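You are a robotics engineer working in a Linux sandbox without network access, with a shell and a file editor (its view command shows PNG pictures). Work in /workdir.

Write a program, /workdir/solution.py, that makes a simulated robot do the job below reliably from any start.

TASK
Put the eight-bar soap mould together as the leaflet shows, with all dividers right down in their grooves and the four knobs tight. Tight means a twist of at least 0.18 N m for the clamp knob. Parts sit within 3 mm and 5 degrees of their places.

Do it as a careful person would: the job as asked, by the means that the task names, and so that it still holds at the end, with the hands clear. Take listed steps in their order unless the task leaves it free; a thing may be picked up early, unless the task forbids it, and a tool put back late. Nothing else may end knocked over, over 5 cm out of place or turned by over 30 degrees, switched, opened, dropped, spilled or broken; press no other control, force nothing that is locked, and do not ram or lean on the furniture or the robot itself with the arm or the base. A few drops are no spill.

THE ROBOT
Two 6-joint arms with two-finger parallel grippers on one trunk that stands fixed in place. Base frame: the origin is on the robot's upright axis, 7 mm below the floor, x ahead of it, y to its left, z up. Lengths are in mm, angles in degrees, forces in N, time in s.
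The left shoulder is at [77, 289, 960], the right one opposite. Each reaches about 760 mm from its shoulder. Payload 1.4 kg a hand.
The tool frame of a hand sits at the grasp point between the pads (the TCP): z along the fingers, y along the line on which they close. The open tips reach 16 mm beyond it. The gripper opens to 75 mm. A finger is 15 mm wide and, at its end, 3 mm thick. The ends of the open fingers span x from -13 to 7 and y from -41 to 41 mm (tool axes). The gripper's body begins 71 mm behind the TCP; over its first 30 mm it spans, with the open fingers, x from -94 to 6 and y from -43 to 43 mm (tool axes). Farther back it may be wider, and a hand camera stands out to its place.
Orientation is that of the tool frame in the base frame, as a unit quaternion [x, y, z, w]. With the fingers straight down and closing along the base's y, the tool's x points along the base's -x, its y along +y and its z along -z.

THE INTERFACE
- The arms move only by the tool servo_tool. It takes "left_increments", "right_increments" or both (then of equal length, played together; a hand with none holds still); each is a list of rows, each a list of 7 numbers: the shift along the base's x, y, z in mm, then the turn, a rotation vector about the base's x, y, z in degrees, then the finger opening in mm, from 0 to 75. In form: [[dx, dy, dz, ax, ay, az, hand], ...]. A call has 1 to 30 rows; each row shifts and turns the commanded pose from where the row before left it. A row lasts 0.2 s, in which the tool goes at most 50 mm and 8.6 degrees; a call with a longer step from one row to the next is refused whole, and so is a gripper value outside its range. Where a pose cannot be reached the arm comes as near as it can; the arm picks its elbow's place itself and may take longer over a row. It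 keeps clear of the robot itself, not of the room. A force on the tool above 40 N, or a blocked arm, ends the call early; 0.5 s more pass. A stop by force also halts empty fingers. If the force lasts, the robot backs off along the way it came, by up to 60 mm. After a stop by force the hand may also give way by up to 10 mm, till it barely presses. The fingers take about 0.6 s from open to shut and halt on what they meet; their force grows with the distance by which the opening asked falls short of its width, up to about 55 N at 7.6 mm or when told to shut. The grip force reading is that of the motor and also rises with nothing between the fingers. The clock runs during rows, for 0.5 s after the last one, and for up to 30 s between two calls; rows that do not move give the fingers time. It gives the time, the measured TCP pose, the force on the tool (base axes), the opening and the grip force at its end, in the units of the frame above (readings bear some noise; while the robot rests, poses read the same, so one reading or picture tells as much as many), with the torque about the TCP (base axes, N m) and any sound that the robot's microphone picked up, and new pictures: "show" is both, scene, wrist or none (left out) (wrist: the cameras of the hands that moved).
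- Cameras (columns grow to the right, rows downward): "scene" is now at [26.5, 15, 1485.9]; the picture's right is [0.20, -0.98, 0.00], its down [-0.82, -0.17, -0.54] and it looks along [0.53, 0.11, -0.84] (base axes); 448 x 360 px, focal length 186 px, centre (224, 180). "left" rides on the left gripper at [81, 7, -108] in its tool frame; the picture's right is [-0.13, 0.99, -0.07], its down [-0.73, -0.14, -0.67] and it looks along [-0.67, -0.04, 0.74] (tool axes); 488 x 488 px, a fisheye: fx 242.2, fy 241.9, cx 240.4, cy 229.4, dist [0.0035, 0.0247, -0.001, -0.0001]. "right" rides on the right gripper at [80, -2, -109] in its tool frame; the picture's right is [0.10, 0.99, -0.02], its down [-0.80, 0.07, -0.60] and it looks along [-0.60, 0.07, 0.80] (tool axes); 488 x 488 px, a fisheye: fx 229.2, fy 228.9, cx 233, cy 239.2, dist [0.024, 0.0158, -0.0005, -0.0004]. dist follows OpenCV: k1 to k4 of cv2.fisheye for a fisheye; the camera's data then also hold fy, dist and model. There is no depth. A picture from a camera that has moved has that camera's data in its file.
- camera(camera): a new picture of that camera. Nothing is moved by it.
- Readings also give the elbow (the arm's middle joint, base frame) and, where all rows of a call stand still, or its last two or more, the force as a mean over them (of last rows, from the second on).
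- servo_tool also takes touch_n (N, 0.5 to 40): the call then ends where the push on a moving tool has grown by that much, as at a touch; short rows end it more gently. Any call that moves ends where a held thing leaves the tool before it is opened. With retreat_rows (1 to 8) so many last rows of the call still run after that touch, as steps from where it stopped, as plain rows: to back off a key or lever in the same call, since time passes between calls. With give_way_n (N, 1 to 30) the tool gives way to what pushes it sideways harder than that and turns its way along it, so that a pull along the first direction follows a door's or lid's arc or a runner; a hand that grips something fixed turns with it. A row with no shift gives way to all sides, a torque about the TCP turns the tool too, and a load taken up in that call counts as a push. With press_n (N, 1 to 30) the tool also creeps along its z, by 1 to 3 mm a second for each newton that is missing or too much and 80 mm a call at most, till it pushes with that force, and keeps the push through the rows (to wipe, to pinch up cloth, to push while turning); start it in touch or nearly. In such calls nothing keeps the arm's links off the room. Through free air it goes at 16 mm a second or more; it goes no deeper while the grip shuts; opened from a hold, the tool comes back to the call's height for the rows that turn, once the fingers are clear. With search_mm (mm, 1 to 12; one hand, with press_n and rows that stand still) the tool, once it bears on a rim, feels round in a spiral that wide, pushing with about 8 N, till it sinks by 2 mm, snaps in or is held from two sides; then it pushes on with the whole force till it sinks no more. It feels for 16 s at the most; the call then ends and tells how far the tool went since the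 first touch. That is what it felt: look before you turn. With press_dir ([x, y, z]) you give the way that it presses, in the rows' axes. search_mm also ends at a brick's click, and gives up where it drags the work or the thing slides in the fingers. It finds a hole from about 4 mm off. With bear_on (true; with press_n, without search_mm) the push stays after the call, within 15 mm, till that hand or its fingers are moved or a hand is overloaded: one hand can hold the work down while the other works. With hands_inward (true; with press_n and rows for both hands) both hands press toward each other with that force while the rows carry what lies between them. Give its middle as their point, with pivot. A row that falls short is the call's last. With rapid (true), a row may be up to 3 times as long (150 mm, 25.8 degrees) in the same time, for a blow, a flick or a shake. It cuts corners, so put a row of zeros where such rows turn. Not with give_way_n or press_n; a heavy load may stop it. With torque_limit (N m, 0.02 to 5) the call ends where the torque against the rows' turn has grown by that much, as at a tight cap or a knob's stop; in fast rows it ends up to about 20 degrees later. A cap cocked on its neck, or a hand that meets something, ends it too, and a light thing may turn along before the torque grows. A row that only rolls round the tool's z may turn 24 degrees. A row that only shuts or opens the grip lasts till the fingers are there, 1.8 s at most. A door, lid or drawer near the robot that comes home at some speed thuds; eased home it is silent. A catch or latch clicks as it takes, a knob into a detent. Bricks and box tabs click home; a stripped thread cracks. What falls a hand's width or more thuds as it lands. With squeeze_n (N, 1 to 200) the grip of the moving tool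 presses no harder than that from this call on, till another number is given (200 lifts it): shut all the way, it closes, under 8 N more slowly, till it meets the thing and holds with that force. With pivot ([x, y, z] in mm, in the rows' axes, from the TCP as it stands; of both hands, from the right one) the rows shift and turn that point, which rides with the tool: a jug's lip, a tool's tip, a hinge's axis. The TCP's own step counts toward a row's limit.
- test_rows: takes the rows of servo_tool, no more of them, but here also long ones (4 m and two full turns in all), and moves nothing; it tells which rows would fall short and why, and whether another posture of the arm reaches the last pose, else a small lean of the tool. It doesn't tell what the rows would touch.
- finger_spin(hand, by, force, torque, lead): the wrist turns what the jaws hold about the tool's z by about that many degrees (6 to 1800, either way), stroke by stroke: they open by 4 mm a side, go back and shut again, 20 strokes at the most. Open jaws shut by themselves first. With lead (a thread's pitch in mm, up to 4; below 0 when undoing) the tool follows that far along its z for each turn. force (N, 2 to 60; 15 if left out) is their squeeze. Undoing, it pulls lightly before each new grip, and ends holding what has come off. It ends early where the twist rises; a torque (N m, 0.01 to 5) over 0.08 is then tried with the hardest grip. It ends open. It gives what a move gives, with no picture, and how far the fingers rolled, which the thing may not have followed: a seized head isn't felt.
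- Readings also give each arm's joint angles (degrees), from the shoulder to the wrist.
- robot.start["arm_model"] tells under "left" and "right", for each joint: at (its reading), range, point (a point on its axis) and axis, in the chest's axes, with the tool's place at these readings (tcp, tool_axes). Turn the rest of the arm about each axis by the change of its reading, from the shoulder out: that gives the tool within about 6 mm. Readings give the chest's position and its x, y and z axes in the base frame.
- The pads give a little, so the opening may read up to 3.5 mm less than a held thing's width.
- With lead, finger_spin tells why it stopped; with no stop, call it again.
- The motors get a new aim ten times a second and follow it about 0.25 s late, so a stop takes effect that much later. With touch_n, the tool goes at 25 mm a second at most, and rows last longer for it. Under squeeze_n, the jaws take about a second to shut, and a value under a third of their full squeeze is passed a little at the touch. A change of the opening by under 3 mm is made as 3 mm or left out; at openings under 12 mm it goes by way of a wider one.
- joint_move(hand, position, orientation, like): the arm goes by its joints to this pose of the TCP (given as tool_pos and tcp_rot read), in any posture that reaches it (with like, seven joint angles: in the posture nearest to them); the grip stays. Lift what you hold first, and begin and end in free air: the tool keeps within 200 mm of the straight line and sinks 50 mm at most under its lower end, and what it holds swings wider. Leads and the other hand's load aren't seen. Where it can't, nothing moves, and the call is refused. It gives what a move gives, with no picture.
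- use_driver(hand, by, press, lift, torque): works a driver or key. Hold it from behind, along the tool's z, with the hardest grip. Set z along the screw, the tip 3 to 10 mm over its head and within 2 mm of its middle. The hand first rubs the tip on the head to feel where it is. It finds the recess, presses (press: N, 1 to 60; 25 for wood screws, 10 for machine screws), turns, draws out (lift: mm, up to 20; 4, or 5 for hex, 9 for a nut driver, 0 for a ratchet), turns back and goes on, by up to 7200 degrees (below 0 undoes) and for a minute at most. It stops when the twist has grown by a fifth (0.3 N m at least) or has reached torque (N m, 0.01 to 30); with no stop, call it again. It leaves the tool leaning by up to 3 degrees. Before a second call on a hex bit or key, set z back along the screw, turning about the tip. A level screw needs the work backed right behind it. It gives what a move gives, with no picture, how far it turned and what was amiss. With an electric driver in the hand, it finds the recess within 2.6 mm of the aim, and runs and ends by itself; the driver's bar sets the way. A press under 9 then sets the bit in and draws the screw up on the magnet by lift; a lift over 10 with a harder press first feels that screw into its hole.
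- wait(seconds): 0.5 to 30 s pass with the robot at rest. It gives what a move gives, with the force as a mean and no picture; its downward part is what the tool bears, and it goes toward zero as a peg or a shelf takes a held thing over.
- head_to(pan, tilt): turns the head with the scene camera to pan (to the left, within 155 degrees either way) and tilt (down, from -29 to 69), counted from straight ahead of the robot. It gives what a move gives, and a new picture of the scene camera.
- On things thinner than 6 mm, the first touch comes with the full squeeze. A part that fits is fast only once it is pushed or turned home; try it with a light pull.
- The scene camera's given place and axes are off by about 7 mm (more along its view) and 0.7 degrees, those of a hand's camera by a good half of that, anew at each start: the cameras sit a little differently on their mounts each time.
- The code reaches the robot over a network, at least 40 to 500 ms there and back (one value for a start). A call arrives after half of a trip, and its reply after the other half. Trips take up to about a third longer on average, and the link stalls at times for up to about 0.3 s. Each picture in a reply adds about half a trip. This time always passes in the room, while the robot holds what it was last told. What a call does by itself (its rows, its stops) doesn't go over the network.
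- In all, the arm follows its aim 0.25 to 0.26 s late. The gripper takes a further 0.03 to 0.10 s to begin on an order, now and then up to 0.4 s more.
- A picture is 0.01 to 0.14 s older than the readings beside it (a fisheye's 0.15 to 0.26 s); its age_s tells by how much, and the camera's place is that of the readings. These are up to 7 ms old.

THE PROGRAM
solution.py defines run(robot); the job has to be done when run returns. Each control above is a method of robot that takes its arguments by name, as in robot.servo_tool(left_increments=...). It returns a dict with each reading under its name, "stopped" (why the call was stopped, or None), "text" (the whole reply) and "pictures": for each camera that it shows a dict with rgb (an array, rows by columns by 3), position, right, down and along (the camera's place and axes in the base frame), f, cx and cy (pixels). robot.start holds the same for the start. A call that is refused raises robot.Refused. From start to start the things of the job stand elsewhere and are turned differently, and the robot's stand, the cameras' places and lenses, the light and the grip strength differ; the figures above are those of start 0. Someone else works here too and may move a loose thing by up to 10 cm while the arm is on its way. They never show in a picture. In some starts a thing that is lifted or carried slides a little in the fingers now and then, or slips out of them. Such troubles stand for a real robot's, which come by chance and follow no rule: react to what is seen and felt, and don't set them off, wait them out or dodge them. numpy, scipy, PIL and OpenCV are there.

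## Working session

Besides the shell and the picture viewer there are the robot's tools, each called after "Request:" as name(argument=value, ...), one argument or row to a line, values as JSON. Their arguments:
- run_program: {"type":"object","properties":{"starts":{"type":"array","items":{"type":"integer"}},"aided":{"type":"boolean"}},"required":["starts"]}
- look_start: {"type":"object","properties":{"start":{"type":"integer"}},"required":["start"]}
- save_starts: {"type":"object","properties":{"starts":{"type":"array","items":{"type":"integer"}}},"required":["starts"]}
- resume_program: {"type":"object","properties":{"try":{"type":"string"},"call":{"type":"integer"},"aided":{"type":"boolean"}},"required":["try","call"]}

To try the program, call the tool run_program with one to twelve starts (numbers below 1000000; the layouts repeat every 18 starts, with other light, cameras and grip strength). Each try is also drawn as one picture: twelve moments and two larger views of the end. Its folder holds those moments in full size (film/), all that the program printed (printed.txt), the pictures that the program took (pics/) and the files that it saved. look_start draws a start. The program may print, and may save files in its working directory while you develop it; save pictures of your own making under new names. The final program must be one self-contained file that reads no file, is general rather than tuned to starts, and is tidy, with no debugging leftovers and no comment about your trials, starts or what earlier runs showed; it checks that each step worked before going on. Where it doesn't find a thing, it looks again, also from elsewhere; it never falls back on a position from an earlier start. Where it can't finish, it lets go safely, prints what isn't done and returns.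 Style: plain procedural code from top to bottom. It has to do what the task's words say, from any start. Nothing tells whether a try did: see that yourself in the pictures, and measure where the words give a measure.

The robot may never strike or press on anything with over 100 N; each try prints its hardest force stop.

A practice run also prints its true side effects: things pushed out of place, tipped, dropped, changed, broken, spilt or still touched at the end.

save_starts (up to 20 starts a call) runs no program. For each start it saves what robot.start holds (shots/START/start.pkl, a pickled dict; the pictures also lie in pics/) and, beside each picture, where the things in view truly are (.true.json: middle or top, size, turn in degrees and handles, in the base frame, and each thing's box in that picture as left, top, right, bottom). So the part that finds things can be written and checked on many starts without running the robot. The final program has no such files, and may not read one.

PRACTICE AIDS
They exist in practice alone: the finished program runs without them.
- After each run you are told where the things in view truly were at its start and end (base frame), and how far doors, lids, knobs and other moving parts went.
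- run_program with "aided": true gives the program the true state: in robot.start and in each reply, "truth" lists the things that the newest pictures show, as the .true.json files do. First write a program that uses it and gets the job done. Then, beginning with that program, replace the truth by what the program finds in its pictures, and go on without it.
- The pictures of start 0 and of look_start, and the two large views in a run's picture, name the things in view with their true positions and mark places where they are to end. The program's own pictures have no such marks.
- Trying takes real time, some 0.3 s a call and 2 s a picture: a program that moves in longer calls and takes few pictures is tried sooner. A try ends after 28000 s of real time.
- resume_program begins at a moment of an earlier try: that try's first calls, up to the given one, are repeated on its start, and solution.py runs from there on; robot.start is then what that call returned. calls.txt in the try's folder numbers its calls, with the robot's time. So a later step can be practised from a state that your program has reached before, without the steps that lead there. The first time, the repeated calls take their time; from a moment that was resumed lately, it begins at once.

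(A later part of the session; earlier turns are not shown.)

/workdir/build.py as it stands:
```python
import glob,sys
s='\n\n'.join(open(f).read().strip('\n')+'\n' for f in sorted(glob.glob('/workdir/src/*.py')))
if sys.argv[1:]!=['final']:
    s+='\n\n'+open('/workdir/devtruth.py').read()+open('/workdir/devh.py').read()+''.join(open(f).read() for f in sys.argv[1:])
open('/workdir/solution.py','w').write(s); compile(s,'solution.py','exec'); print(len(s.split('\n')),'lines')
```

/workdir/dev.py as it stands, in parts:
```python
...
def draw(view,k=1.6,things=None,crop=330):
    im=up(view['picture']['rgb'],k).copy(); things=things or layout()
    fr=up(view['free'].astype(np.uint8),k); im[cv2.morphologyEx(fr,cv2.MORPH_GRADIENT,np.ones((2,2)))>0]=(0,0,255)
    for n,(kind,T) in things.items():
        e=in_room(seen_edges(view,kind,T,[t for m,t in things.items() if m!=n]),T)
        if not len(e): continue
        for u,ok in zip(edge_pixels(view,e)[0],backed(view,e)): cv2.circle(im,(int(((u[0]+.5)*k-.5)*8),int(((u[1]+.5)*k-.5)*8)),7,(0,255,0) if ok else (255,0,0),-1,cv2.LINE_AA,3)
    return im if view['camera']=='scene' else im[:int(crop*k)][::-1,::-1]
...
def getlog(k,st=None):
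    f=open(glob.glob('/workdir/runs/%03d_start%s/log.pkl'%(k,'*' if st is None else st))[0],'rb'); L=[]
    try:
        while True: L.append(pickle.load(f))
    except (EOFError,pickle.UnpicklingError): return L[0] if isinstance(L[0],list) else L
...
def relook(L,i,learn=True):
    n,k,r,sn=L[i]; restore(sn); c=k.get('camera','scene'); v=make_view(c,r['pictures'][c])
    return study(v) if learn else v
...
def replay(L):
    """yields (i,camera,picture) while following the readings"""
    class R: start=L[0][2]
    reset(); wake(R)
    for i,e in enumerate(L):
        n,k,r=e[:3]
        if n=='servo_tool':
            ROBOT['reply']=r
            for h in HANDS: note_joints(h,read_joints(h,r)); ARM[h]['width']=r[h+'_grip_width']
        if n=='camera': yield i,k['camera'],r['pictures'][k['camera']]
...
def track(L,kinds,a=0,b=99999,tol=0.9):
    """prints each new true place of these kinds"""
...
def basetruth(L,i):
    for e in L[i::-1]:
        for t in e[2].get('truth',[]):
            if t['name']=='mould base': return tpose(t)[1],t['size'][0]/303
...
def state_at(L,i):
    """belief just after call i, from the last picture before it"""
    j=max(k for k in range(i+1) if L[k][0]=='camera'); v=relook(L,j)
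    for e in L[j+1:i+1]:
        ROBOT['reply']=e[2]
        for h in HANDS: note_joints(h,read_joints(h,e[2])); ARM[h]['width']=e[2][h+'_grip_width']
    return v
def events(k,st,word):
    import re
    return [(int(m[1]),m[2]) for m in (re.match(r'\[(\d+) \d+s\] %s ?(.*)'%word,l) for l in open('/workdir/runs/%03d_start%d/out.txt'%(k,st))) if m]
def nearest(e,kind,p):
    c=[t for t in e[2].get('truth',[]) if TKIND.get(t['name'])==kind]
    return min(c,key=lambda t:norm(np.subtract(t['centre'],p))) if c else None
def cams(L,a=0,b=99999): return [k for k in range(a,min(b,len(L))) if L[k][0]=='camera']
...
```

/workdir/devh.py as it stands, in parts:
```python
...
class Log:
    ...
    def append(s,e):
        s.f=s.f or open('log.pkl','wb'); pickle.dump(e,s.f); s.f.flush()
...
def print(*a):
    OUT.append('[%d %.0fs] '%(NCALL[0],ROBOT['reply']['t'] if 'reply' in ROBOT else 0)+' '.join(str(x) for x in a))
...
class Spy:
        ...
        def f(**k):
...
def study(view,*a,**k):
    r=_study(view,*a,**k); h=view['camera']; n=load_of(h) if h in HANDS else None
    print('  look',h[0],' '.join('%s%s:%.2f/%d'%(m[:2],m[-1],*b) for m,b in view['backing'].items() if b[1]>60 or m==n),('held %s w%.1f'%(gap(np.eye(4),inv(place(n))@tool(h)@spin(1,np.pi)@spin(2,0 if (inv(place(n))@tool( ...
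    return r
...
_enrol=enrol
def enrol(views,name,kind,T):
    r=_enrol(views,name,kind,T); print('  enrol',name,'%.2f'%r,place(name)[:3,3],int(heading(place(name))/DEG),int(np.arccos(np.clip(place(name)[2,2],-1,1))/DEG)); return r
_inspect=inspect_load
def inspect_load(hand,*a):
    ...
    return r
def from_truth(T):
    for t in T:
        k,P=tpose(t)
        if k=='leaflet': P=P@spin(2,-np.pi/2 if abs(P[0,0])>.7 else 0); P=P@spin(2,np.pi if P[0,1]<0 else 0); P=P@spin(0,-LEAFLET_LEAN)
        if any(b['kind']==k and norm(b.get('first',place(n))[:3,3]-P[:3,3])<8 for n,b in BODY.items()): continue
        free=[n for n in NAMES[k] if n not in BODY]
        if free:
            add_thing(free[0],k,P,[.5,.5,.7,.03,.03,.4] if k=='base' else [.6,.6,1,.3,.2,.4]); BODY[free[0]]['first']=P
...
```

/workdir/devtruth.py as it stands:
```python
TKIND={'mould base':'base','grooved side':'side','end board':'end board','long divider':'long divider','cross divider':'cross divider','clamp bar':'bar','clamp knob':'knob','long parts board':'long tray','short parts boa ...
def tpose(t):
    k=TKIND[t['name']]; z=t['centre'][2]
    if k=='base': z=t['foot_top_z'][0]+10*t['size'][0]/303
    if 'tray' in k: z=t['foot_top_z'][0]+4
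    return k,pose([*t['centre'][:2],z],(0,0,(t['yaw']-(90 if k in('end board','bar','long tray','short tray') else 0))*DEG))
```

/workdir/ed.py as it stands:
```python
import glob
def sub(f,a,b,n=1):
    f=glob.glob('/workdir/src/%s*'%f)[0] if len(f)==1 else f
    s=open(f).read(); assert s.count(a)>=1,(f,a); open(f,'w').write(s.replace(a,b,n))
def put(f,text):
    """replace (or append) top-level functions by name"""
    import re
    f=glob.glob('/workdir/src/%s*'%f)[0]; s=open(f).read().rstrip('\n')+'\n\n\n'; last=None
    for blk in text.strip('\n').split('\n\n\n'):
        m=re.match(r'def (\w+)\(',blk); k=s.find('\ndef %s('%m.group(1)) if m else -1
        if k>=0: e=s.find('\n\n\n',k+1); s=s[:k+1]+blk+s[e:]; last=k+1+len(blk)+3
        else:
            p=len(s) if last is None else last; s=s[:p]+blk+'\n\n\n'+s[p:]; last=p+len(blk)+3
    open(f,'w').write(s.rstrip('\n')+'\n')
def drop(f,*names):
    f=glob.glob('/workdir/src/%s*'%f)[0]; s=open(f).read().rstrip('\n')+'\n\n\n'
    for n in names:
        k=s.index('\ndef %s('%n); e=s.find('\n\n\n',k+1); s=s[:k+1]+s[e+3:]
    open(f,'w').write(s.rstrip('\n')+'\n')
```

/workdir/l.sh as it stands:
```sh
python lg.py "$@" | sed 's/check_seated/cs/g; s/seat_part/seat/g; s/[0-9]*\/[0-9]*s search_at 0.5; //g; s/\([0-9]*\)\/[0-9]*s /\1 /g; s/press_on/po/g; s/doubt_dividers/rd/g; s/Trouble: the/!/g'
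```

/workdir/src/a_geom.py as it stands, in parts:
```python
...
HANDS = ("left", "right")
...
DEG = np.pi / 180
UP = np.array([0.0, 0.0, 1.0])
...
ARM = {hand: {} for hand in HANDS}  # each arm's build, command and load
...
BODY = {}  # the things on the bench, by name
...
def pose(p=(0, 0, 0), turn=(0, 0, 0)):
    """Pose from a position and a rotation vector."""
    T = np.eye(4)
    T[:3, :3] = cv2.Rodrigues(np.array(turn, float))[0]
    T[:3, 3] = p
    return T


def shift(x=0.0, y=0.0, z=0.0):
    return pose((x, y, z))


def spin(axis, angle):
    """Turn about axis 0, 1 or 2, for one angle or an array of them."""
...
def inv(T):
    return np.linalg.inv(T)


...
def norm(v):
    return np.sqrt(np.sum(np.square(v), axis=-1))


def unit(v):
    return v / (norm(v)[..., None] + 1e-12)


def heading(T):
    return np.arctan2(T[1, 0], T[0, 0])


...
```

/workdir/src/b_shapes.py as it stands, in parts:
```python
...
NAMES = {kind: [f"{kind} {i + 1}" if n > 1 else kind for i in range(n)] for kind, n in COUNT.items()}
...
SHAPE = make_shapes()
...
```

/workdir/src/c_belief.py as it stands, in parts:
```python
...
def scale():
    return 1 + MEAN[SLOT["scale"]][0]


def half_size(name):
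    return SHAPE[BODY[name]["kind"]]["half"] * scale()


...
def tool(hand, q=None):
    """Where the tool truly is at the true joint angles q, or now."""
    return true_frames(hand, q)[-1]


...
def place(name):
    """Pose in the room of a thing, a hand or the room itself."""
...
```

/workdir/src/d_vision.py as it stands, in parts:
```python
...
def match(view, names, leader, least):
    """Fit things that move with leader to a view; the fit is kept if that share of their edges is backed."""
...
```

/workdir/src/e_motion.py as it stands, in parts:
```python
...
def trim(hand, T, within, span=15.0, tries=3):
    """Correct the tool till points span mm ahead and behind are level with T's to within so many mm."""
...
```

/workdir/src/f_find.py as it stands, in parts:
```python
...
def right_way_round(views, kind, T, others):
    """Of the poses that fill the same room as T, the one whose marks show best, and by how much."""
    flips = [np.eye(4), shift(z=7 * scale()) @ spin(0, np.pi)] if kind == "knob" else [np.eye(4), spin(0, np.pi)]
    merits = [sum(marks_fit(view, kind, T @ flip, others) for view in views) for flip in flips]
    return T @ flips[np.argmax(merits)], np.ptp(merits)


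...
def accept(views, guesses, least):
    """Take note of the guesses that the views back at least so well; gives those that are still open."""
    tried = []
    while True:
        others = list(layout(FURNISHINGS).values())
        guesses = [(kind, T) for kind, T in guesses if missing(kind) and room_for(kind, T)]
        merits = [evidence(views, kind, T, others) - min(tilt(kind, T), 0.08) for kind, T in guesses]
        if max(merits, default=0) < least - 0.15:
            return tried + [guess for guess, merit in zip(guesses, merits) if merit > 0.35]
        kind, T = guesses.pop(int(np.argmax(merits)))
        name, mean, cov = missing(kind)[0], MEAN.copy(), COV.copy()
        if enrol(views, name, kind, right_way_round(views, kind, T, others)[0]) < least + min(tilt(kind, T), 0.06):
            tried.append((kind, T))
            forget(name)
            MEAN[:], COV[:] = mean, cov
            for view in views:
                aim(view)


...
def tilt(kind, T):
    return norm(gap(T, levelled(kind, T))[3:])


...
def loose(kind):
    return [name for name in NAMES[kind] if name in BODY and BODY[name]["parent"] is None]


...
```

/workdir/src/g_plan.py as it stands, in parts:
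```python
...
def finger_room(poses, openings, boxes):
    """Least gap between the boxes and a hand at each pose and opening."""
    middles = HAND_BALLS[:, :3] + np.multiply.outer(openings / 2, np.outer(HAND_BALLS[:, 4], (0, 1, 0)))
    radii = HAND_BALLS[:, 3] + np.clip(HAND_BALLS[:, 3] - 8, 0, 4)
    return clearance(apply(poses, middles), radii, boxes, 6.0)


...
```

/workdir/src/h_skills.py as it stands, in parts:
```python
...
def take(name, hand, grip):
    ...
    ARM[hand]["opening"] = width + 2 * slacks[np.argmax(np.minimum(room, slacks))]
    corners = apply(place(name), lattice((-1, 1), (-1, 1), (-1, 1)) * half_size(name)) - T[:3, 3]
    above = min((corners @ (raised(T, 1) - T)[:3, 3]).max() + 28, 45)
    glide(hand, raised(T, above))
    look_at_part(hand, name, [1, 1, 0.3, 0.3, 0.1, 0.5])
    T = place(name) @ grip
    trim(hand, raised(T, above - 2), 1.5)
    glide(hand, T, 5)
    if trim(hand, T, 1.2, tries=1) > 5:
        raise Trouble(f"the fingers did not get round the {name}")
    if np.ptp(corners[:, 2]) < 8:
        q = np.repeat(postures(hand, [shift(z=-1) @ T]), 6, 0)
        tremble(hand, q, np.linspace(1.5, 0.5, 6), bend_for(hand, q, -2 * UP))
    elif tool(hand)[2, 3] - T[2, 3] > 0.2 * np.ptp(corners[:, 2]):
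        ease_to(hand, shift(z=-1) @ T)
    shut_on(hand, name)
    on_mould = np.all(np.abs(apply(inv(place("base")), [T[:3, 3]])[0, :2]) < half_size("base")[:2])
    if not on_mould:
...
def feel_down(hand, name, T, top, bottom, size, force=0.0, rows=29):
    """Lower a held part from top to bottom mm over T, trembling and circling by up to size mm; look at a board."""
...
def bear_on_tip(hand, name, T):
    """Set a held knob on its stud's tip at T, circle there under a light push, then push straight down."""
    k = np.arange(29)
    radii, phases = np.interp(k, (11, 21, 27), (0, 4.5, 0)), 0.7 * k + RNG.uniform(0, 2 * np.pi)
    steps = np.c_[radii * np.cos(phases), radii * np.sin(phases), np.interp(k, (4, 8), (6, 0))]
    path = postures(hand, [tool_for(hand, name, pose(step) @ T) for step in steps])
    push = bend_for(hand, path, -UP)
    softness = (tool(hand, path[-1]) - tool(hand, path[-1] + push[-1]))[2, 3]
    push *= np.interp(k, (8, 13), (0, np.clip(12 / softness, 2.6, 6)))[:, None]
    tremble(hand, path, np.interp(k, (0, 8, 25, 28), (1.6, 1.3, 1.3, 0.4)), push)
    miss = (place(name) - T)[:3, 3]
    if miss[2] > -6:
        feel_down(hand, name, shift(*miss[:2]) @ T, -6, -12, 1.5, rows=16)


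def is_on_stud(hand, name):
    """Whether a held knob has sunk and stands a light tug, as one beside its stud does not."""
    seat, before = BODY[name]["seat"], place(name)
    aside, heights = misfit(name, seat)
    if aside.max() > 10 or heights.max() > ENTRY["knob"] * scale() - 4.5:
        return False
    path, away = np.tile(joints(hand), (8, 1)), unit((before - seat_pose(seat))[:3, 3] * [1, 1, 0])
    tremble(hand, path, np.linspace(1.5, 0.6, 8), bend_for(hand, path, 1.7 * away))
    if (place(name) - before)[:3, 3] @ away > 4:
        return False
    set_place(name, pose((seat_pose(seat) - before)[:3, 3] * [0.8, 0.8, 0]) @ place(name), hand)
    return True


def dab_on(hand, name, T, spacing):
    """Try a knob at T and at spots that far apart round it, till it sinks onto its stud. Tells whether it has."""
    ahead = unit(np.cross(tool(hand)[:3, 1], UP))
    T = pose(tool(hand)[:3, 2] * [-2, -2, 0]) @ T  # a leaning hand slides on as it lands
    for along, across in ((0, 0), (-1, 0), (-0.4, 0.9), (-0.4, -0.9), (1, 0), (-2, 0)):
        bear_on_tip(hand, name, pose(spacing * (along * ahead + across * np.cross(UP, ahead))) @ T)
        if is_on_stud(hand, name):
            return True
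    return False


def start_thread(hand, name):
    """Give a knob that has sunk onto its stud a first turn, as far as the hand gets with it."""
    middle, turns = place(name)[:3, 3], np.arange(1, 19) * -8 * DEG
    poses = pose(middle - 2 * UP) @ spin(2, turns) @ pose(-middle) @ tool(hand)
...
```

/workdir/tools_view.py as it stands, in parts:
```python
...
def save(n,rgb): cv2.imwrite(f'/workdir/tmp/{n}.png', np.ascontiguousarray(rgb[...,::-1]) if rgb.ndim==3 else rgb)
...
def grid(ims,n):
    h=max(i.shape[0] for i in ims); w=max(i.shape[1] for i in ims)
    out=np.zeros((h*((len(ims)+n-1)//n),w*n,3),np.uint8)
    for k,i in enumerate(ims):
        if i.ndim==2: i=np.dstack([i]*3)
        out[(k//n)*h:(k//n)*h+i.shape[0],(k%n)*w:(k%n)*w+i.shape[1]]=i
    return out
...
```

```bash
cd /workdir && python - <<'E'
from ed import *
put('h','''
def dab_on(hand, name, T, spacing):
    """Try a knob at T and at spots that far apart round it, till it sinks onto its stud. Tells whether it has."""
    ahead = unit(np.cross(tool(hand)[:3, 1], UP))
    drift = tool(hand)[:3, 2] * [1.5, 1.5, 0]  # a leaning hand slides on as it lands
    for along, across in ((0, 0), (0.3, 0), (1, 0), (-0.3, 0.9), (-0.3, -0.9), (-1.2, 0)):
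        spot = pose(spacing * (along * ahead + across * np.cross(UP, ahead))) @ T
        bear_on_tip(hand, name, pose(-drift) @ spot)
        if is_on_stud(hand, name):
            return True
        miss = (place(name) - spot)[:3, 3] * [1, 1, 0]
        drift += 0.7 * miss * (norm(miss) < 7)
    return False
''')
sub('h','if aside.max() > 10 or','if aside.max() > 7 or')
sub('h','feel_down(hand, name, shift(*miss[:2]) @ T,','feel_down(hand, name, shift(*0.5 * miss[:2]) @ T,')
E
cat > t_insp.py <<'E'
import re,glob,sys,numpy as np
R={}
for d in sorted(glob.glob('runs/%03d_start*'%int(sys.argv[1]))):
    for l in open(d+'/out.txt'):
        if 'inspect_load' in l: second=l.strip().endswith('1.5')
        m=re.match(r'\[(\d+) \d+s\]   insp (.*?) ?\d? (True|False) (\[.*?\]) (\[.*?\])',l)
        if m: R.setdefault((m[2],second),[]).append((d[14:],m[1],m[3],eval(m[4]),eval(m[5])))
for k,r in R.items():
    a=np.array([x[3] for x in r]); b=np.array([x[4] for x in r])
    print(k,len(r),'unseen',sum(x[2]=='False' for x in r),'rms before',np.sqrt((a**2).mean(0)).round(1),'after',np.sqrt((b**2).mean(0)).round(1))
    for x in r:
        if np.abs(x[4]).max()>2.9 or np.abs(x[3]).max()>6: print('    ',*x)
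E
python t_insp.py 21
```

```text
('side', False) 24 unseen 0 rms before [  3.9 145.9   0.9   0.4] after [  3.9 145.9   1.2   0.4]
     48 97 True [1.8, 174.6, 0.1, -0.3] [0.9, 174.4, 2.3, -0.0]
     48 137 True [-6.3, -172.7, 1.1, -0.6] [-7.4, -173.2, 0.6, -0.5]
     49 53 True [1.7, -163.8, -0.3, -0.5] [1.1, -163.7, 0.1, -0.7]
     49 92 True [10.8, 173.9, -0.0, -0.2] [9.4, 173.0, 0.2, -0.2]
     50 111 True [2.9, 183.7, 1.4, -0.3] [2.8, 183.6, 2.2, -0.1]
     50 146 True [1.0, -175.9, 0.1, -0.4] [0.7, -176.0, 0.9, -0.3]
     54 53 True [-6.4, -186.2, 1.9, 0.5] [-8.4, -186.8, 3.2, 1.2]
     54 110 True [-3.4, 180.6, 0.3, -0.8] [-3.7, 180.4, 0.5, -0.5]
     58 116 True [-1.2, 179.5, 1.7, 0.1] [-0.9, 179.7, 1.9, 0.2]
     58 171 True [-4.2, -173.5, -0.9, -0.1] [-4.2, -174.0, -0.3, -0.2]
     59 117 True [2.3, 178.8, 0.0, 0.4] [1.5, 178.7, 0.0, 0.2]
     59 150 True [-1.3, -181.1, -0.4, 0.2] [-1.0, -181.0, 0.3, 0.2]
     62 113 True [1.4, -182.3, -0.3, -0.4] [1.5, -182.5, 0.2, -0.1]
     62 156 True [9.1, 190.2, 1.7, -0.1] [9.0, 189.8, 1.5, 0.5]
     63 109 True [-2.5, 180.1, 0.6, 0.2] [-2.6, 179.6, 1.5, 0.2]
     63 142 True [-1.9, -181.0, -0.0, 0.4] [-2.5, -180.9, 0.5, 0.6]
('side', True) 25 unseen 0 rms before [  1.1 140.7   0.9   0.4] after [  1.2 140.7   0.6   0.4]
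     48 111 True [0.2, 168.3, 0.1, 0.4] [-0.0, 168.3, 0.2, 0.4]
     48 150 True [1.2, -169.9, -1.0, 0.4] [1.2, -170.3, -0.9, 0.4]
     49 63 True [0.6, -167.4, -0.6, 0.2] [0.1, -167.4, -0.7, 0.4]
     49 103 True [0.2, 167.9, -0.4, 0.1] [-0.3, 167.7, -0.1, 0.3]
     50 123 True [-1.2, 176.9, 0.9, -0.7] [-0.8, 176.7, 1.6, -0.6]
     50 160 True [-1.7, -174.7, -0.3, -0.5] [-1.9, -174.9, 0.6, -0.5]
     54 66 True [-1.1, -180.2, 1.7, -0.8] [-1.7, -180.2, 0.7, -0.7]
     54 119 True [2.0, 180.3, 0.8, 0.6] [2.0, 180.1, 1.0, 0.3]
     58 125 True [-0.3, 178.3, 0.8, 0.2] [-0.3, 178.2, 0.2, 0.1]
     58 183 True [-1.0, -177.4, -0.3, 0.1] [-1.3, -177.7, 0.5, 0.2]
     59 127 True [2.2, 175.9, -0.4, 0.2] [1.7, 175.9, -0.7, 0.3]
     59 163 True [0.7, -174.8, -0.3, 0.4] [0.6, -174.8, -0.4, 0.3]
     62 126 True [1.2, -182.1, -1.1, 0.4] [1.2, -182.5, 0.3, 0.3]
     62 168 True [-0.2, 181.5, 1.1, -0.5] [-0.2, 181.1, 0.8, -0.6]
     63 117 True [-2.6, 178.3, 0.2, 0.5] [-3.4, 178.5, 0.1, 0.2]
     63 152 True [-0.6, -179.0, 0.3, 0.3] [-0.9, -178.7, 0.3, 0.3]
('end board', False) 24 unseen 0 rms before [181.    4.3   1.   36.7] after [181.1   4.5   0.7  36.7]
     48 173 True [-218.4, 5.6, 1.3, 0.3] [-218.5, 6.5, 0.1, 0.4]
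     48 225 True [215.9, 0.7, -0.6, 0.3] [216.0, 1.0, -0.7, 0.2]
     49 126 True [-209.9, 1.1, 1.3, 0.4] [-209.8, 1.6, 0.6, -0.5]
     49 206 True [202.1, 11.1, -0.4, -179.6] [202.2, 11.1, -0.5, -179.6]
     50 183 True [-225.0, -2.5, 2.0, 0.5] [-225.1, -2.6, 0.9, 0.5]
     50 236 True [224.7, -1.9, 1.3, -0.6] [224.7, -2.1, 0.4, -0.4]
     54 142 True [-226.5, 3.6, 1.9, -0.7] [-226.3, 3.5, 0.5, -0.3]
     54 217 True [228.5, -0.6, 0.9, 0.1] [228.5, -0.4, 0.6, 0.1]
     58 205 True [-221.9, 1.0, 0.2, -0.8] [-221.9, 1.5, 0.4, -0.3]
     58 257 True [222.2, -8.3, 1.5, -1.7] [222.3, -8.8, -0.2, 0.1]
     59 188 True [-217.1, 4.4, -0.2, 0.7] [-217.3, 5.0, 0.2, 0.7]
     59 226 True [222.0, 10.6, -0.2, -0.2] [222.1, 11.0, 0.1, 0.1]
     62 192 True [-231.3, 5.1, 1.5, 0.2] [-231.4, 5.0, 0.1, 0.3]
     62 244 True [228.6, 2.9, -1.0, -0.6] [228.6, 2.3, 0.4, -0.4]
     63 178 True [-230.4, -1.3, 0.6, -0.0] [-230.4, -0.9, 0.6, 0.0]
     63 234 True [221.3, 4.6, 0.1, 0.7] [221.7, 4.7, -0.1, 0.2]
('end board', True) 29 unseen 0 rms before [174.7   1.4   0.5  33.3] after [174.7   1.4   0.6  33.4]
     48 183 True [-214.5, -0.2, 0.0, -0.5] [-214.7, 0.0, -0.2, -0.4]
     48 233 True [212.5, -0.3, -0.6, 0.3] [212.5, 0.1, -0.6, 0.4]
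     49 134 True [-209.2, -0.2, 0.1, 0.1] [-209.3, -0.7, 0.2, -0.1]
     49 215 True [208.7, 0.7, 0.7, -179.2] [208.8, 0.5, 0.3, -179.8]
     50 192 True [-222.6, 2.5, 0.3, -0.6] [-222.6, 2.3, 0.4, -0.6]
     50 245 True [220.2, -2.4, 0.6, 0.7] [220.2, -2.1, 0.1, 0.4]
     54 151 True [-226.5, 0.2, 0.0, -0.4] [-226.5, -0.1, -0.4, -0.5]
     54 226 True [224.9, -4.1, -0.1, -0.3] [224.6, -3.9, -0.0, -0.4]
     54 231 True [227.0, 1.3, 0.3, -0.2] [226.9, 1.3, -0.0, 0.1]
     58 214 True [-222.5, -1.2, 0.4, 0.4] [-222.3, -0.9, 0.8, 0.3]
     58 266 True [222.2, -1.0, 0.2, 0.2] [222.1, -1.0, -0.4, 0.2]
     59 197 True [-221.2, 1.3, -0.2, -0.5] [-221.3, 2.2, 0.4, -0.7]
     59 202 True [-222.3, -0.7, -0.5, -0.6] [-222.1, -0.4, -0.3, -0.8]
     59 236 True [222.3, 1.1, -0.3, 0.5] [222.1, 1.5, -0.3, 0.6]
     62 201 True [-229.8, 0.9, 0.7, 0.1] [-229.8, 1.1, 0.5, 0.1]
     62 252 True [230.1, -1.3, -0.7, 0.3] [230.1, -1.2, -0.1, 0.2]
     63 187 True [-228.1, -1.2, 0.2, 0.3] [-228.1, -1.1, -0.0, 0.3]
     63 247 True [224.9, -0.2, -0.5, 0.2] [224.8, -0.9, -0.2, 0.2]
('long divider', False) 12 unseen 0 rms before [2.2 3.6 0.9 0.6] after [2.  3.6 0.5 0.4]
     48 270 True [2.8, 6.0, 0.7, 0.4] [1.6, 5.9, 0.3, 0.3]
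     49 238 True [2.6, 3.9, 0.7, 0.5] [2.7, 4.0, 0.2, 0.2]
     54 254 True [-1.7, 4.0, 1.4, -0.5] [-1.8, 4.0, 1.3, -0.4]
     58 291 True [-4.5, 5.6, 1.0, 0.3] [-4.9, 5.6, 0.1, 0.2]
     59 264 True [-0.1, -4.4, 0.5, 0.4] [-0.1, -4.3, 0.3, 0.4]
     62 275 True [-3.2, 3.3, 0.5, -0.4] [-2.8, 3.3, 0.0, -0.6]
     63 269 True [-0.8, -4.3, 1.6, 1.3] [-1.1, -4.5, -0.6, 0.3]
('long divider', True) 23 unseen 0 rms before [1.  1.2 0.5 0.4] after [1.1 1.1 0.4 0.4]
('cross divider', False) 45 unseen 0 rms before [69.8  3.4  1.3  0.9] after [69.8  3.6  0.7  0.4]
     48 313 True [-106.1, 3.4, 0.2, 0.6] [-105.9, 3.7, -0.3, 0.5]
     48 401 True [101.6, 2.2, 0.1, 0.4] [101.6, 2.8, -1.5, 0.5]
     49 275 True [-106.6, 5.5, 0.4, 0.4] [-106.5, 6.7, -0.4, 0.2]
     49 316 True [3.0, 3.6, -0.0, -0.7] [2.7, 4.0, -0.7, -0.3]
     49 384 True [100.1, -2.0, -0.6, 0.0] [100.2, -1.3, 0.6, -0.3]
     50 309 True [-109.1, 4.8, 0.6, 0.1] [-109.2, 5.3, 0.4, 0.4]
     50 422 True [109.5, -0.1, 0.4, -0.6] [109.7, -0.3, 0.7, -0.6]
     54 304 True [-109.6, 7.9, 1.8, -0.6] [-109.6, 8.2, 1.3, -0.3]
     54 348 True [2.4, 8.1, 0.4, 0.4] [2.4, 7.8, 0.9, 0.5]
     54 394 True [103.6, 4.8, 1.3, -0.8] [103.7, 5.2, -0.2, -0.7]
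     58 353 True [-102.0, 0.2, 0.1, 0.4] [-102.2, 0.5, 0.2, 0.6]
     58 372 True [-107.8, 0.1, 0.5, -0.2] [-107.9, 0.2, -2.7, -0.2]
     58 408 True [-3.7, 2.8, 0.1, 0.7] [-3.8, 3.0, -0.0, 0.2]
     58 447 True [103.6, 4.5, -0.5, 0.5] [103.7, 4.7, -0.7, 0.6]
     59 308 True [-106.8, 3.4, -0.3, 0.3] [-107.4, 4.0, -0.8, 0.2]
     59 325 True [-105.2, -1.1, -0.4, -0.3] [-105.1, -1.5, -0.1, -0.6]
     59 363 True [-0.1, 3.5, -0.6, -0.3] [-0.7, 4.0, -0.0, -0.6]
     59 431 True [108.5, -3.4, -0.7, -0.7] [108.4, -4.5, -1.0, 0.5]
     62 315 True [-110.8, 5.6, -0.8, 0.3] [-111.1, 5.8, -0.2, 0.2]
     62 362 True [3.5, 5.8, 1.0, 0.3] [3.3, 5.6, 0.2, 0.5]
     62 405 True [116.1, 5.8, -0.1, 0.5] [115.9, 5.9, -0.4, 0.3]
     62 429 True [112.6, -3.1, -1.1, -0.4] [112.1, -1.9, -0.8, -0.6]
     63 320 True [-113.3, 1.3, 1.2, -0.7] [-113.3, 1.8, 0.4, 0.1]
     63 369 True [-6.7, -5.0, 6.5, -5.3] [-6.9, -8.0, -0.6, 0.0]
     63 400 True [-2.8, 6.1, -0.1, 0.3] [-2.6, 6.2, -1.0, -0.5]
     63 466 True [105.2, 3.3, 0.0, -0.5] [105.1, 4.3, -0.1, -0.2]
('cross divider', True) 66 unseen 0 rms before [68.3  2.   0.5  0.4] after [68.3  2.   0.5  0.4]
     48 322 True [-103.5, 1.6, 0.0, 0.4] [-103.5, 1.9, -0.3, 0.3]
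     48 409 True [101.4, -1.2, -1.7, 0.5] [101.6, -0.6, -1.0, 0.5]
     48 414 True [104.0, -0.7, -0.7, -0.5] [104.1, -0.3, -1.0, -0.8]
     49 285 True [-101.1, -2.6, 0.2, -0.5] [-101.2, -3.5, 0.8, -0.6]
     49 290 True [-100.5, -2.0, 0.7, 0.4] [-100.5, -1.5, 0.7, -0.2]
     49 393 True [100.9, 2.5, -0.5, -0.4] [100.9, 2.4, -0.5, -0.6]
     49 398 True [101.8, 0.3, -0.3, 0.3] [101.9, 0.8, -0.7, 0.1]
     50 318 True [-108.2, 2.0, 0.2, 0.4] [-108.2, 2.3, 0.3, 0.2]
     50 323 True [-108.1, 2.2, -0.1, -0.6] [-107.8, 2.2, -0.2, -0.4]
     50 430 True [106.3, -2.0, 0.0, -0.3] [106.4, -2.0, -0.4, -0.2]
     50 435 True [107.7, -1.8, -0.4, -0.2] [107.7, -1.9, -0.8, -0.3]
     54 313 True [-108.5, 2.0, 0.5, 0.2] [-108.9, 2.4, 0.2, 0.3]
     54 403 True [109.5, -3.9, -0.3, 0.2] [109.3, -3.1, -0.0, 0.6]
     58 362 True [-105.9, -0.2, 0.6, 0.4] [-106.1, -0.1, 0.4, 0.2]
     58 367 True [-107.5, -0.1, 0.7, 0.3] [-107.9, 0.0, 0.3, 0.1]
     58 456 True [107.3, -2.2, -0.6, -0.8] [107.7, -2.5, -0.2, -0.4]
     58 461 True [106.2, 0.5, -0.2, 0.3] [106.2, 0.4, -0.2, 0.5]
     59 320 True [-106.7, -0.0, 0.3, 0.8] [-106.6, 0.4, 0.1, 0.3]
     59 371 True [0.1, -6.4, 0.1, 0.3] [-0.2, -6.3, 0.5, -0.0]
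     59 440 True [106.6, -1.3, -0.7, 0.5] [106.6, -1.7, -0.5, 0.3]
     62 324 True [-111.0, 0.0, -0.2, -0.3] [-111.2, 0.0, -0.4, -0.5]
     62 329 True [-109.8, -0.2, 0.4, 0.8] [-109.8, 0.1, 0.5, 0.5]
     62 415 True [112.2, -0.7, 0.3, -0.2] [111.8, -0.8, 0.1, -0.6]
     62 420 True [110.5, -1.3, 0.5, -0.6] [110.2, -1.1, 0.1, -0.5]
     63 334 True [-109.9, 1.9, -0.3, 0.6] [-109.8, 1.7, -0.4, 0.2]
     63 343 True [-109.7, 0.3, -0.3, 0.6] [-109.8, 0.3, -0.2, 0.4]
     63 382 True [5.0, 7.8, -0.1, -0.3] [5.2, 7.7, -0.4, -0.4]
     63 391 True [-3.2, 6.3, -0.9, 0.2] [-3.1, 6.2, -0.7, -0.0]
     63 416 True [-1.1, 5.1, -1.3, 0.2] [-0.8, 4.5, -0.8, 0.0]
     63 477 True [108.8, 1.3, 0.0, -0.5] [108.6, 0.5, -0.2, -0.7]
     63 484 True [108.7, -0.8, -0.3, 0.4] [108.5, -1.5, -0.5, 0.6]
('bar', False) 24 unseen 0 rms before [205.5   4.8   1.    0.6] after [205.5   5.3   0.7   0.7]
     48 449 True [245.1, 3.7, 0.7, -1.1] [245.1, 4.9, -1.0, -1.5]
     48 482 True [-246.0, 6.3, 0.6, -1.1] [-245.5, 6.5, -0.6, -1.6]
     49 421 True [-234.6, 6.0, 1.0, -0.8] [-234.5, 6.4, 0.3, -0.1]
     49 463 True [237.0, 6.4, 0.2, 0.3] [236.9, 6.5, -0.4, 0.6]
     50 469 True [-255.5, 5.9, 1.5, 0.2] [-255.2, 6.6, 0.8, 0.5]
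     50 511 True [247.7, -1.5, 1.6, 0.5] [247.7, -0.5, -0.3, -0.4]
     54 436 True [252.2, -2.3, 1.9, -0.3] [252.1, -2.0, 0.7, -0.0]
     54 478 True [-258.1, 8.5, 1.4, -0.4] [-258.0, 10.8, 0.7, -0.9]
     58 490 True [248.6, 4.2, 1.3, 0.3] [248.8, 5.0, -1.6, 0.4]
     58 529 True [-254.7, 10.7, 0.1, 0.0] [-254.7, 12.5, 0.3, -0.1]
     59 475 True [-255.1, 2.4, 0.4, -1.7] [-254.9, 3.3, -1.0, -1.3]
     59 539 True [256.4, 8.8, 0.8, -0.9] [256.5, 10.1, -0.3, -1.1]
     62 480 True [262.5, 2.6, 0.3, 0.4] [262.3, 2.8, -0.4, 0.9]
     62 509 True [-260.9, 3.6, 0.7, -0.3] [-260.6, 3.8, -0.2, 0.2]
     63 507 True [-260.8, -7.1, 0.2, -0.5] [-261.1, -6.4, -0.2, -0.1]
     63 539 True [250.7, 1.1, -0.7, 0.3] [250.9, 1.1, -0.4, 0.4]
('bar', True) 28 unseen 0 rms before [202.2   2.3   0.7   0.6] after [202.1   2.2   0.6   0.6]
     48 458 True [243.0, 0.4, -0.7, -1.8] [243.0, 1.0, -0.9, -1.4]
     48 491 True [-241.9, -1.3, 0.3, -0.9] [-241.6, -1.4, 0.4, -0.6]
     49 429 True [-237.4, -1.4, -0.2, -0.6] [-237.3, -1.0, 0.3, -0.7]
     49 471 True [238.3, -0.3, 0.6, -0.6] [238.2, 0.1, -0.1, -0.3]
     50 478 True [-252.1, 1.4, 1.2, -0.6] [-251.7, 1.6, 1.1, -0.9]
     50 520 True [251.9, -1.4, -0.1, 0.2] [252.0, -1.2, -0.3, 0.4]
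     54 444 True [255.2, -0.7, 0.7, 0.2] [255.3, -0.5, 0.2, 0.1]
     54 487 True [-264.8, -9.2, 0.9, -0.1] [-264.5, -9.2, 0.4, -0.2]
     54 492 True [-256.1, 2.8, 0.5, 0.2] [-255.7, 2.5, 0.4, 0.3]
     58 498 True [252.9, -3.3, -0.6, -0.7] [253.1, -3.1, -0.3, -0.8]
     58 503 True [251.6, -2.1, -1.0, -0.7] [251.7, -1.7, -0.7, -0.4]
     58 537 True [-252.7, -0.4, 0.4, 0.2] [-252.6, -1.3, 0.3, 0.3]
     59 487 True [-252.7, -0.8, -0.2, -0.7] [-252.7, -0.7, -0.9, -0.9]
     59 548 True [251.1, -1.3, -0.8, -0.7] [251.2, -1.0, -1.0, -0.6]
     62 488 True [262.2, -1.8, 0.1, -0.9] [262.1, -1.9, -0.3, -0.7]
     62 518 True [-260.9, -0.1, 0.0, -0.8] [-260.8, -0.2, 0.1, -0.8]
     63 516 True [-257.0, -1.4, -0.7, -0.7] [-257.2, -1.3, -0.7, -0.7]
     63 555 True [254.6, 0.8, -0.7, 0.2] [255.3, 1.0, -0.4, 0.4]
```

```bash
cd /workdir && python - <<'E'
import re
s=open('devh.py').read(); a=s.index('_inspect=inspect_load'); b=s.index('def from_truth'); open('devh.py','w').write(s[:a]+s[b:])
E
cat > t_tq.py <<'E'
import re,glob,sys,numpy as np
A=[]
for d in sorted(sum([glob.glob('runs/%03d_start*'%int(k)) for k in sys.argv[1:]],[])):
    K=[]
    for l in open(d+'/out.txt'):
        if '] tighten' in l: K.append([])
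        m=re.search(r'stroke (\d+) (\[.*?\]) (\[.*?\]) ([\d.]+) ?(STOP)?',l)
        if m and K: K[-1].append((int(m[1]),eval(m[2])[2],bool(m[5])))
    for k in K:
        if len(k)<4: continue
        free=[t for n,t,s in k if n>6 and not s]; A.append((np.median(free),np.percentile(free,90),k[-1][1]))
A=np.array(A); np.set_printoptions(precision=3,suppress=True)
print(len(A),'knobs; free median',np.percentile(A[:,0],[0,50,100]),'free p90',np.percentile(A[:,1],[0,50,95,100]),'final',np.percentile(A[:,2],[0,10,50,90,100]),'final-free90',np.sort(A[:,2]-A[:,1])[:8])
E
python t_tq.py 20 21; grep -h heard runs/02[01]_*/out.txt | sed 's/.*heard/heard/' | sort | uniq -c
```

```text
86 knobs; free median [0.01  0.045 0.075] free p90 [0.04  0.072 0.099 0.132] final [0.32 0.34 0.39 0.46 0.51] final-free90 [0.23  0.24  0.24  0.246 0.254 0.254 0.257 0.26 ]
      1 heard: thud']
```

```bash
cd /workdir && python build.py && echo 'python lg.py "$@" | sed "s/check_seated/cs/g; s/seat_part/seat/g; s/[0-9]*\/[0-9]*s search_at 0.5; //g; s/\([0-9]*\)\/[0-9]*s /\1 /g; s/press_on/po/g; s/doubt_dividers/rd/g; s/Trouble: the/!/g; s/[0-9]* inspect_load [lr 1.5]*; /i/g; s/[0-9]* bear_on_tip . K.; /./g"' > l.sh; ./l.sh 021 70 385 680 | cut -c1-900; ./l.sh 021 48 915 965 | cut -c1-300;  python -c "
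from dev import *
L=getlog(21,70)
for a,b in ((390,410),(520,530),(620,660)): track(L,['cross divider'],a,b,tol=3)
L=getlog(21,48); track(L,['knob'],900,960,tol=3)
for st in (54,62,63):
    L=getlog(21,st); ends=[i for i,_ in events(21,st,'doubt_dividers')][1:]
    fin=[t for e in L[ends[-1]:] for t in e[2].get('truth',[]) if t['name']=='clamp knob']
    for i in ends[:3]:
        print(st,[ (t['yaw'],min(fin[::-1],key=lambda f:norm(np.subtract(f['centre'],t['centre'])))['yaw']) for t in L[i][2]['truth'] if t['name']=='clamp knob' and t['centre'][2]>800],end=' ')
" | cut -c1-700
```

```text
2769 lines
; 387 cs L; 388 take X1 r; 397 ! fingers did not close on the X1; 401 search_for cross divider; 417 take X1 r; 427 seat r X1; iii462 cs X1; 465 po X1 0.0 12.0; 476 take X2 r; 485 seat r X2; iii520 cs X2; 521 take X3 r; 523 ! Xis not where it was; 525 search_for cross divider; 622 take X3 l; 626 ! Xis not where it was; 630 search_for cross divider; 638 take X3 r; 647 ! fingers did not close on the X3; 651 search_for cross divider; 675 search_at 0.5
; 915 take K4 l; i927 put_away l; 933 ! K4 does not sit in the fingers as it should; 935 search_for knob; 944 take K4 l; 954 seat l K4; i959 dab_on l K4 3.0; ...965 bear_on_tip l K4


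#653 cross [ 491. -185.  759.] [744.0, 774.0] 171; 
#927 knob [ 273. -259.  792.] [781.0, 802.0] 6; #938 knob [ 268. -218.  758.] [749.0, 767.0] 6; #954 knob [ 266. -216.  818.] [809.0, 826.0] 7; #956 knob [498. 300. 895.] [886.0, 904.0] 119; #959 knob [497. 300. 849.] [840.0, 858.0] 118; 
54 [(-135.0, -135.0)] 54 [(-135.0, -135.0), (3.0, 3.0)] 54 [(-135.0, -135.0), (3.0, 3.0), (6.0, 7.0)] 62 [(157.0, 157.0)] 62 [(7.0, 8.0), (157.0, 157.0)] 62 [(7.0, 8.0), (157.0, 157.0), (-105.0, -104.0)] 63 [(16.0, 16.0)] 63 [(16.0, 16.0), (107.0, 107.0)] 63 [(16.0, 16.0), (107.0, 107.0), (69.0, 70.0)] 
```

```bash
cd /workdir && cat > t_x70.py <<'E'
from dev import *
def rep(k,st,n,idx,ims=None):
    L=getlog(k,st)
    for i in idx:
        for j in cams(L,i-8,i+1)[-2:]:
            v=relook(L,j,False)
            if n not in BODY: continue
            study(v); B,sc=basetruth(L,j)
            if B[0,0]*place('base')[0,0]+B[1,0]*place('base')[1,0]<0: B=B@spin(2,np.pi)
            T=B@inv(place('base'))@place(n); t=nearest(L[j],BODY[n]['kind'],T[:3,3])
            print(j,T[:3,3].round(),int(heading(T)/DEG)%180,'t%d'%(np.arccos(T[2,2])/DEG),np.round(v['backing'].get(n,0),2),t and (t['centre'],t['yaw']%180,t['tilt']),'w',[L[i][2].get(h+'_grip_width') for h in HANDS])
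            if ims is not None: ims.append(draw(v,0.9,crop=350))
ims=[]; rep(21,70,'cross divider 1',[397],ims); rep(21,70,'cross divider 3',[523,626,647],ims); rep(21,58,'cross divider 1',[325])
save('a',grid([ims[i] for i in (1,3,5,7)],4))
E
python t_x70.py; ./l.sh 021 70 524 640 e | grep -o 'X3 0\.[0-9]* [^|]*' | awk '$2>0.45' | cut -c1-60 | head
```

```text
391 [ 490. -165.  766.] 173 t0 [  0.55 141.  ] ([489.0, -185.0, 762.0], 173.0, 67) w [74.5, 0.0]
393 [ 490. -165.  766.] 173 t0 [ 0.5 78. ] ([489.0, -185.0, 762.0], 173.0, 67) w [74.5, 0.0]
521 [ 480. -298.  764.] 176 t12 0 ([489.0, -185.0, 762.0], 173.0, 67) w [None, None]
523 [ 480. -298.  764.] 176 t12 [  0.14 146.  ] ([489.0, -185.0, 762.0], 173.0, 67) w [None, None]
624 [410.  64. 779.] 83 t169 [ 0.97 38.  ] ([406.0, 70.0, 781.0], 82.0, 1) w [None, None]
626 [410.  64. 784.] 83 t162 [ 0.86 87.  ] ([406.0, 70.0, 781.0], 82.0, 1) w [None, None]
641 [ 490. -185.  762.] 173 t63 [  0.85 141.  ] ([489.0, -185.0, 762.0], 173.0, 67) w [74.5, 0.0]
643 [ 490. -185.  762.] 173 t63 [  0.8 138. ] ([489.0, -185.0, 762.0], 173.0, 67) w [74.5, 0.0]
320 [ 409. -373.  767.] 176 t2 [  0.62 145.  ] ([405.0, -352.0, 758.0], 175.0, 53) w [75.0, 0.0]
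322 [ 409. -373.  767.] 176 t2 [  0.6 149. ] ([405.0, -352.0, 758.0], 175.0, 53) w [75.0, 0.0]
X3 0.58 [248.3 -341.2 808.3] 55 101 
X3 0.58 [248.3 -341.2 808.3] 55 101 
X3 0.58 [248.3 -341.2 808.3] 55 101 
X3 0.48 [251.5 -338.8 820.4] 50 76 
X3 0.52 [486.3 -193. 737.] -5 128
X3 0.46 [182.7 -329.1 797.4] 173 11
X3 0.46 [197.7 -436. 733.6] 83 90 
X3 0.49 [198.5 -435.8 733.3] 83 90 
X3 0.49 [204.5 -431.7 746.8] 83 89 
X3 0.46 [197.8 -436. 733.6] 83 90 
```

View /workdir/tmp/a.png

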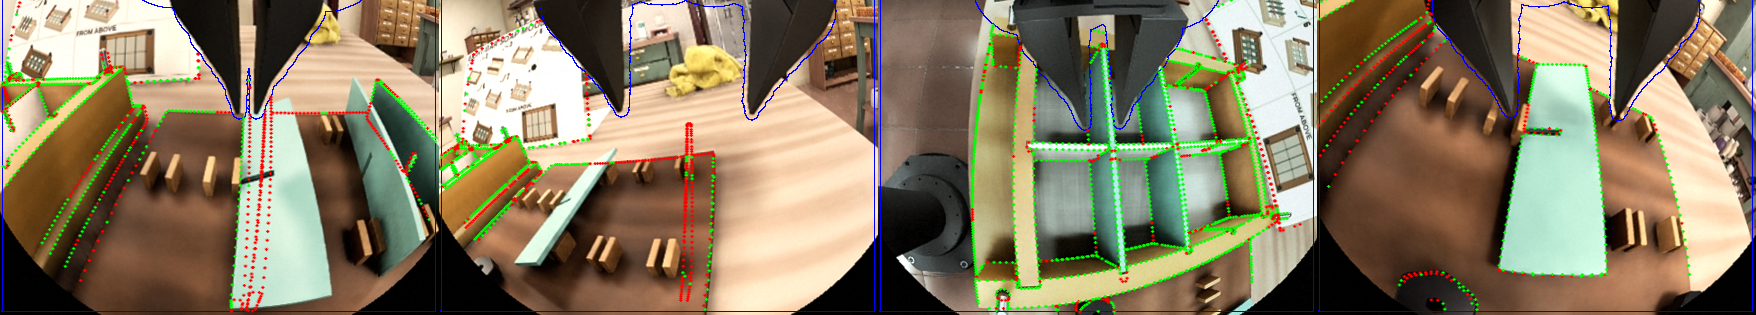

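```bash
cd /workdir && python - <<'E'
from ed import *
sub('f','''        if enrol(views, name, kind, right_way_round(views, kind, T, others)[0]) < least + min(tilt(kind, T), 0.06):
''','''        merit = enrol(views, name, kind, right_way_round(views, kind, T, others)[0])
        if merit < least + min(tilt(kind, T), 0.06) or is_double(name):
''')
sub('f','''def enrol(views''','''def is_double(name):
    """Whether a part has been noted in the place of another one of its kind."""
    others = [other for other in NAMES[BODY[name]["kind"]] if other in BODY and other != name]
    return any(norm((inv(place(other)) @ place(name))[:3, 3] / (0.7 * half_size(name) + 3)) < 1 for other in others)


def enrol(views''')
E
cat > t_fall.py <<'E'
from dev import *
import re
for k in map(int,sys.argv[1:]):
  for d in sorted(glob.glob('runs/%03d_start*'%k)):
    st=int(d[14:]); L=getlog(k,st); lastup=0; done=[]
    ev=[(int(m[1]),m[2]) for m in (re.match(r'\[(\d+) \d+s\] ((take|draw_base|Trouble|seat_part).*)',l) for l in open(d+'/out.txt')) if m]
    hist=[]
    for i in cams(L,0,600):
        for t in L[i][2].get('truth',[]):
            if TKIND.get(t['name']) not in ('cross divider','long divider','end board','side'): continue
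            B,_=basetruth(L,i)
            if t['centre'][2]>B[2,3]+35: continue
            tl=min(t['tilt'],180-t['tilt'])
            if tl>35 and not any(norm(np.subtract(c,t['centre']))<25 for c in done):
                done.append(t['centre']); prev=[(j,u) for j,u in hist if u['name']==t['name'] and norm(np.subtract(u['centre'],t['centre']))<26 and j<i]
                j,u=prev[-1] if prev else (0,None)
                print(k,st,t['name'][:5],t['centre'],t['tilt'],'#%d..%d'%(j,i),u and (u['centre'],u['tilt']),[e[:22] for n,e in ev if j-8<=n<=i])
            hist.append((i,t))
E
python t_fall.py 20 21 | cut -c1-230
```

```text
20 70 cross [489.0, -183.0, 759.0] 53 #210..221 ([490.0, -179.0, 767.0], 0) ['take end board 1 right', 'Trouble: the end board']
21 49 end b [432.0, -21.0, 760.0] 92 #0..171 None ['take side 1 left', 'seat_part left side 1', 'take side 2 left', 'seat_part left side 2', 'take end board 1 left', 'seat_part left end boa', 'take end board 2 left', 'seat_part le
21 58 cross [405.0, -352.0, 758.0] 53 #194..199 ([404.0, -367.0, 766.0], 0) ['take end board 1 right', 'seat_part right end bo']
21 70 cross [489.0, -185.0, 762.0] 67 #311..316 ([490.0, -178.0, 767.0], 0) ['take end board 2 right', 'seat_part right end bo']
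```

```bash
cd /workdir && cat > t_f2.py <<'E'
from dev import *
for k,st,a,b in ((21,58,193,200),(21,70,310,317),(20,70,209,217)):
    L=getlog(k,st); state_at(L,a+1); h='right'
    n=min(NAMES['cross divider'],key=lambda n:norm((place(n)-tool(h))[:2,3]) if n in BODY else 999); X=place(n); e=min(loose('end board'),key=lambda n:norm((place(n)-tool(h))[:2,3])); E=place(e)
    print(k,st,'divider in board frame',(inv(E)@X)[:3,3].round(1),int((heading(X)-heading(E))/DEG))
    box=[(inv(X),bx*scale()) for bx in SHAPE['cross divider']['solids']]
    for i in range(a,b):
        if L[i][0]!='servo_tool': continue
        state_at(L,i); T=tool(h); G=inv(E)@T; t=nearest(L[i],'cross divider',X[:3,3])
        print(' ',i,len(L[i][1][h+'_increments']),G[:3,3].round(1),'roll %.0f lean %.0f'%(G[1,2]/DEG,G[0,2]/DEG),'w',ARM[h]['width'],'room %.1f'%finger_room(T[None],np.array([ARM[h]['width']]),box)[0],t and t['tilt'])
E
python t_f2.py; grep -n -A14 "^def hand_balls\|^HAND_BALLS" src/*.py | head -30
```

```text
21 58 divider in board frame [  5.9 -32.5   2.8] -2
  193 6 [-0.8  0.3 49.7] roll -0 lean 0 w 27.7 room 6.0 0
  195 11 [-0.   1.6 13.1] roll 0 lean -0 w 27.7 room 6.0 0
  196 11 [ 1.1  1.  16.1] roll 0 lean 0 w 27.7 room 6.0 0
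  197 8 [ 1.7  0.  16.9] roll -0 lean 0 w 11.4 room 6.0 20
  198 11 [ 2.1  5.  77.3] roll -0 lean 1 w 11.2 room 6.0 53
21 70 divider in board frame [ -2.9 -26.5  -1.2] 177
  310 6 [-40.3  -0.6  49.7] roll -0 lean 37 w 22.4 room 6.0 0
  312 11 [-40.6  -2.5  13. ] roll -0 lean 36 w 22.4 room -0.2 1
  313 11 [-39.8  -0.4  15.5] roll -0 lean 37 w 22.4 room 2.7 67
  314 7 [-39.7  -0.4  15.6] roll 0 lean 37 w 11.8 room 6.0 67
  315 11 [-43.   -2.3  74.2] roll 0 lean 36 w 11.8 room 6.0 67
20 70 divider in board frame [ -3.3 -26.5  -1. ] -2
  209 6 [-40.9  -1.4  49.6] roll -0 lean 37 w 22.0 room 6.0 0
  211 11 [-38.8   0.3  51.9] roll 0 lean 37 w 22.0 room 6.0 0
  212 11 [-39.3   0.2  50.8] roll 0 lean 37 w 22.0 room 6.0 0
  213 11 [-41.6  -2.8  12.5] roll -0 lean 37 w 22.0 room -0.5 0
  214 11 [-37.7  -0.4  14.1] roll -0 lean 37 w 22.0 room 2.4 53
  215 6 [-37.9   0.1  14.1] roll -0 lean 37 w 11.8 room 6.0 53
  216 11 [-36.7   2.7  77.8] roll 1 lean 37 w 0.0 room 6.0 53
src/b_shapes.py:107:HAND_BALLS = make_hand_balls()
src/b_shapes.py-108-
src/b_shapes.py-109-
src/b_shapes.py:110:def hand_balls(opening):
src/b_shapes.py-111-    """Middles, in the tool's axes, and radii of the balls that fill a hand."""
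src/b_shapes.py-112-    return HAND_BALLS[:, :3] + np.outer(HAND_BALLS[:, 4], (0, opening / 2, 0)), HAND_BALLS[:, 3]
src/b_shapes.py-113-
src/b_shapes.py-114-
src/b_shapes.py-115-def limb_balls(frames):
src/b_shapes.py-116-    """Middles and radii of the balls that fill an arm above its hand."""
src/b_shapes.py-117-    shoulder, elbow, knuckle = (frame[..., None, :3, 3] for frame in frames[:3])
src/b_shapes.py-118-    along = np.linspace(0, 1, 6)[:, None]
src/b_shapes.py-119-    middles = [shoulder + along * (elbow - shoulder), elbow + along * (knuckle - elbow),
src/b_shapes.py-120-               apply(frames[3], [(62, 0, 0)])]
src/b_shapes.py-121-    return np.concatenate(middles, -2), np.full(13, 40.0)
```

```bash
cd /workdir && python - <<'E'
from ed import *
sub('h','''    if trim(hand, T, 1.2, tries=1) > 5:
''','''    if trim(hand, T, 3.5 if kind in ("side", "end board") else 1.2, tries=1) > 5:
''')
E
python build.py; awk 'length>120' src/*.py
```

```text
2776 lines
```

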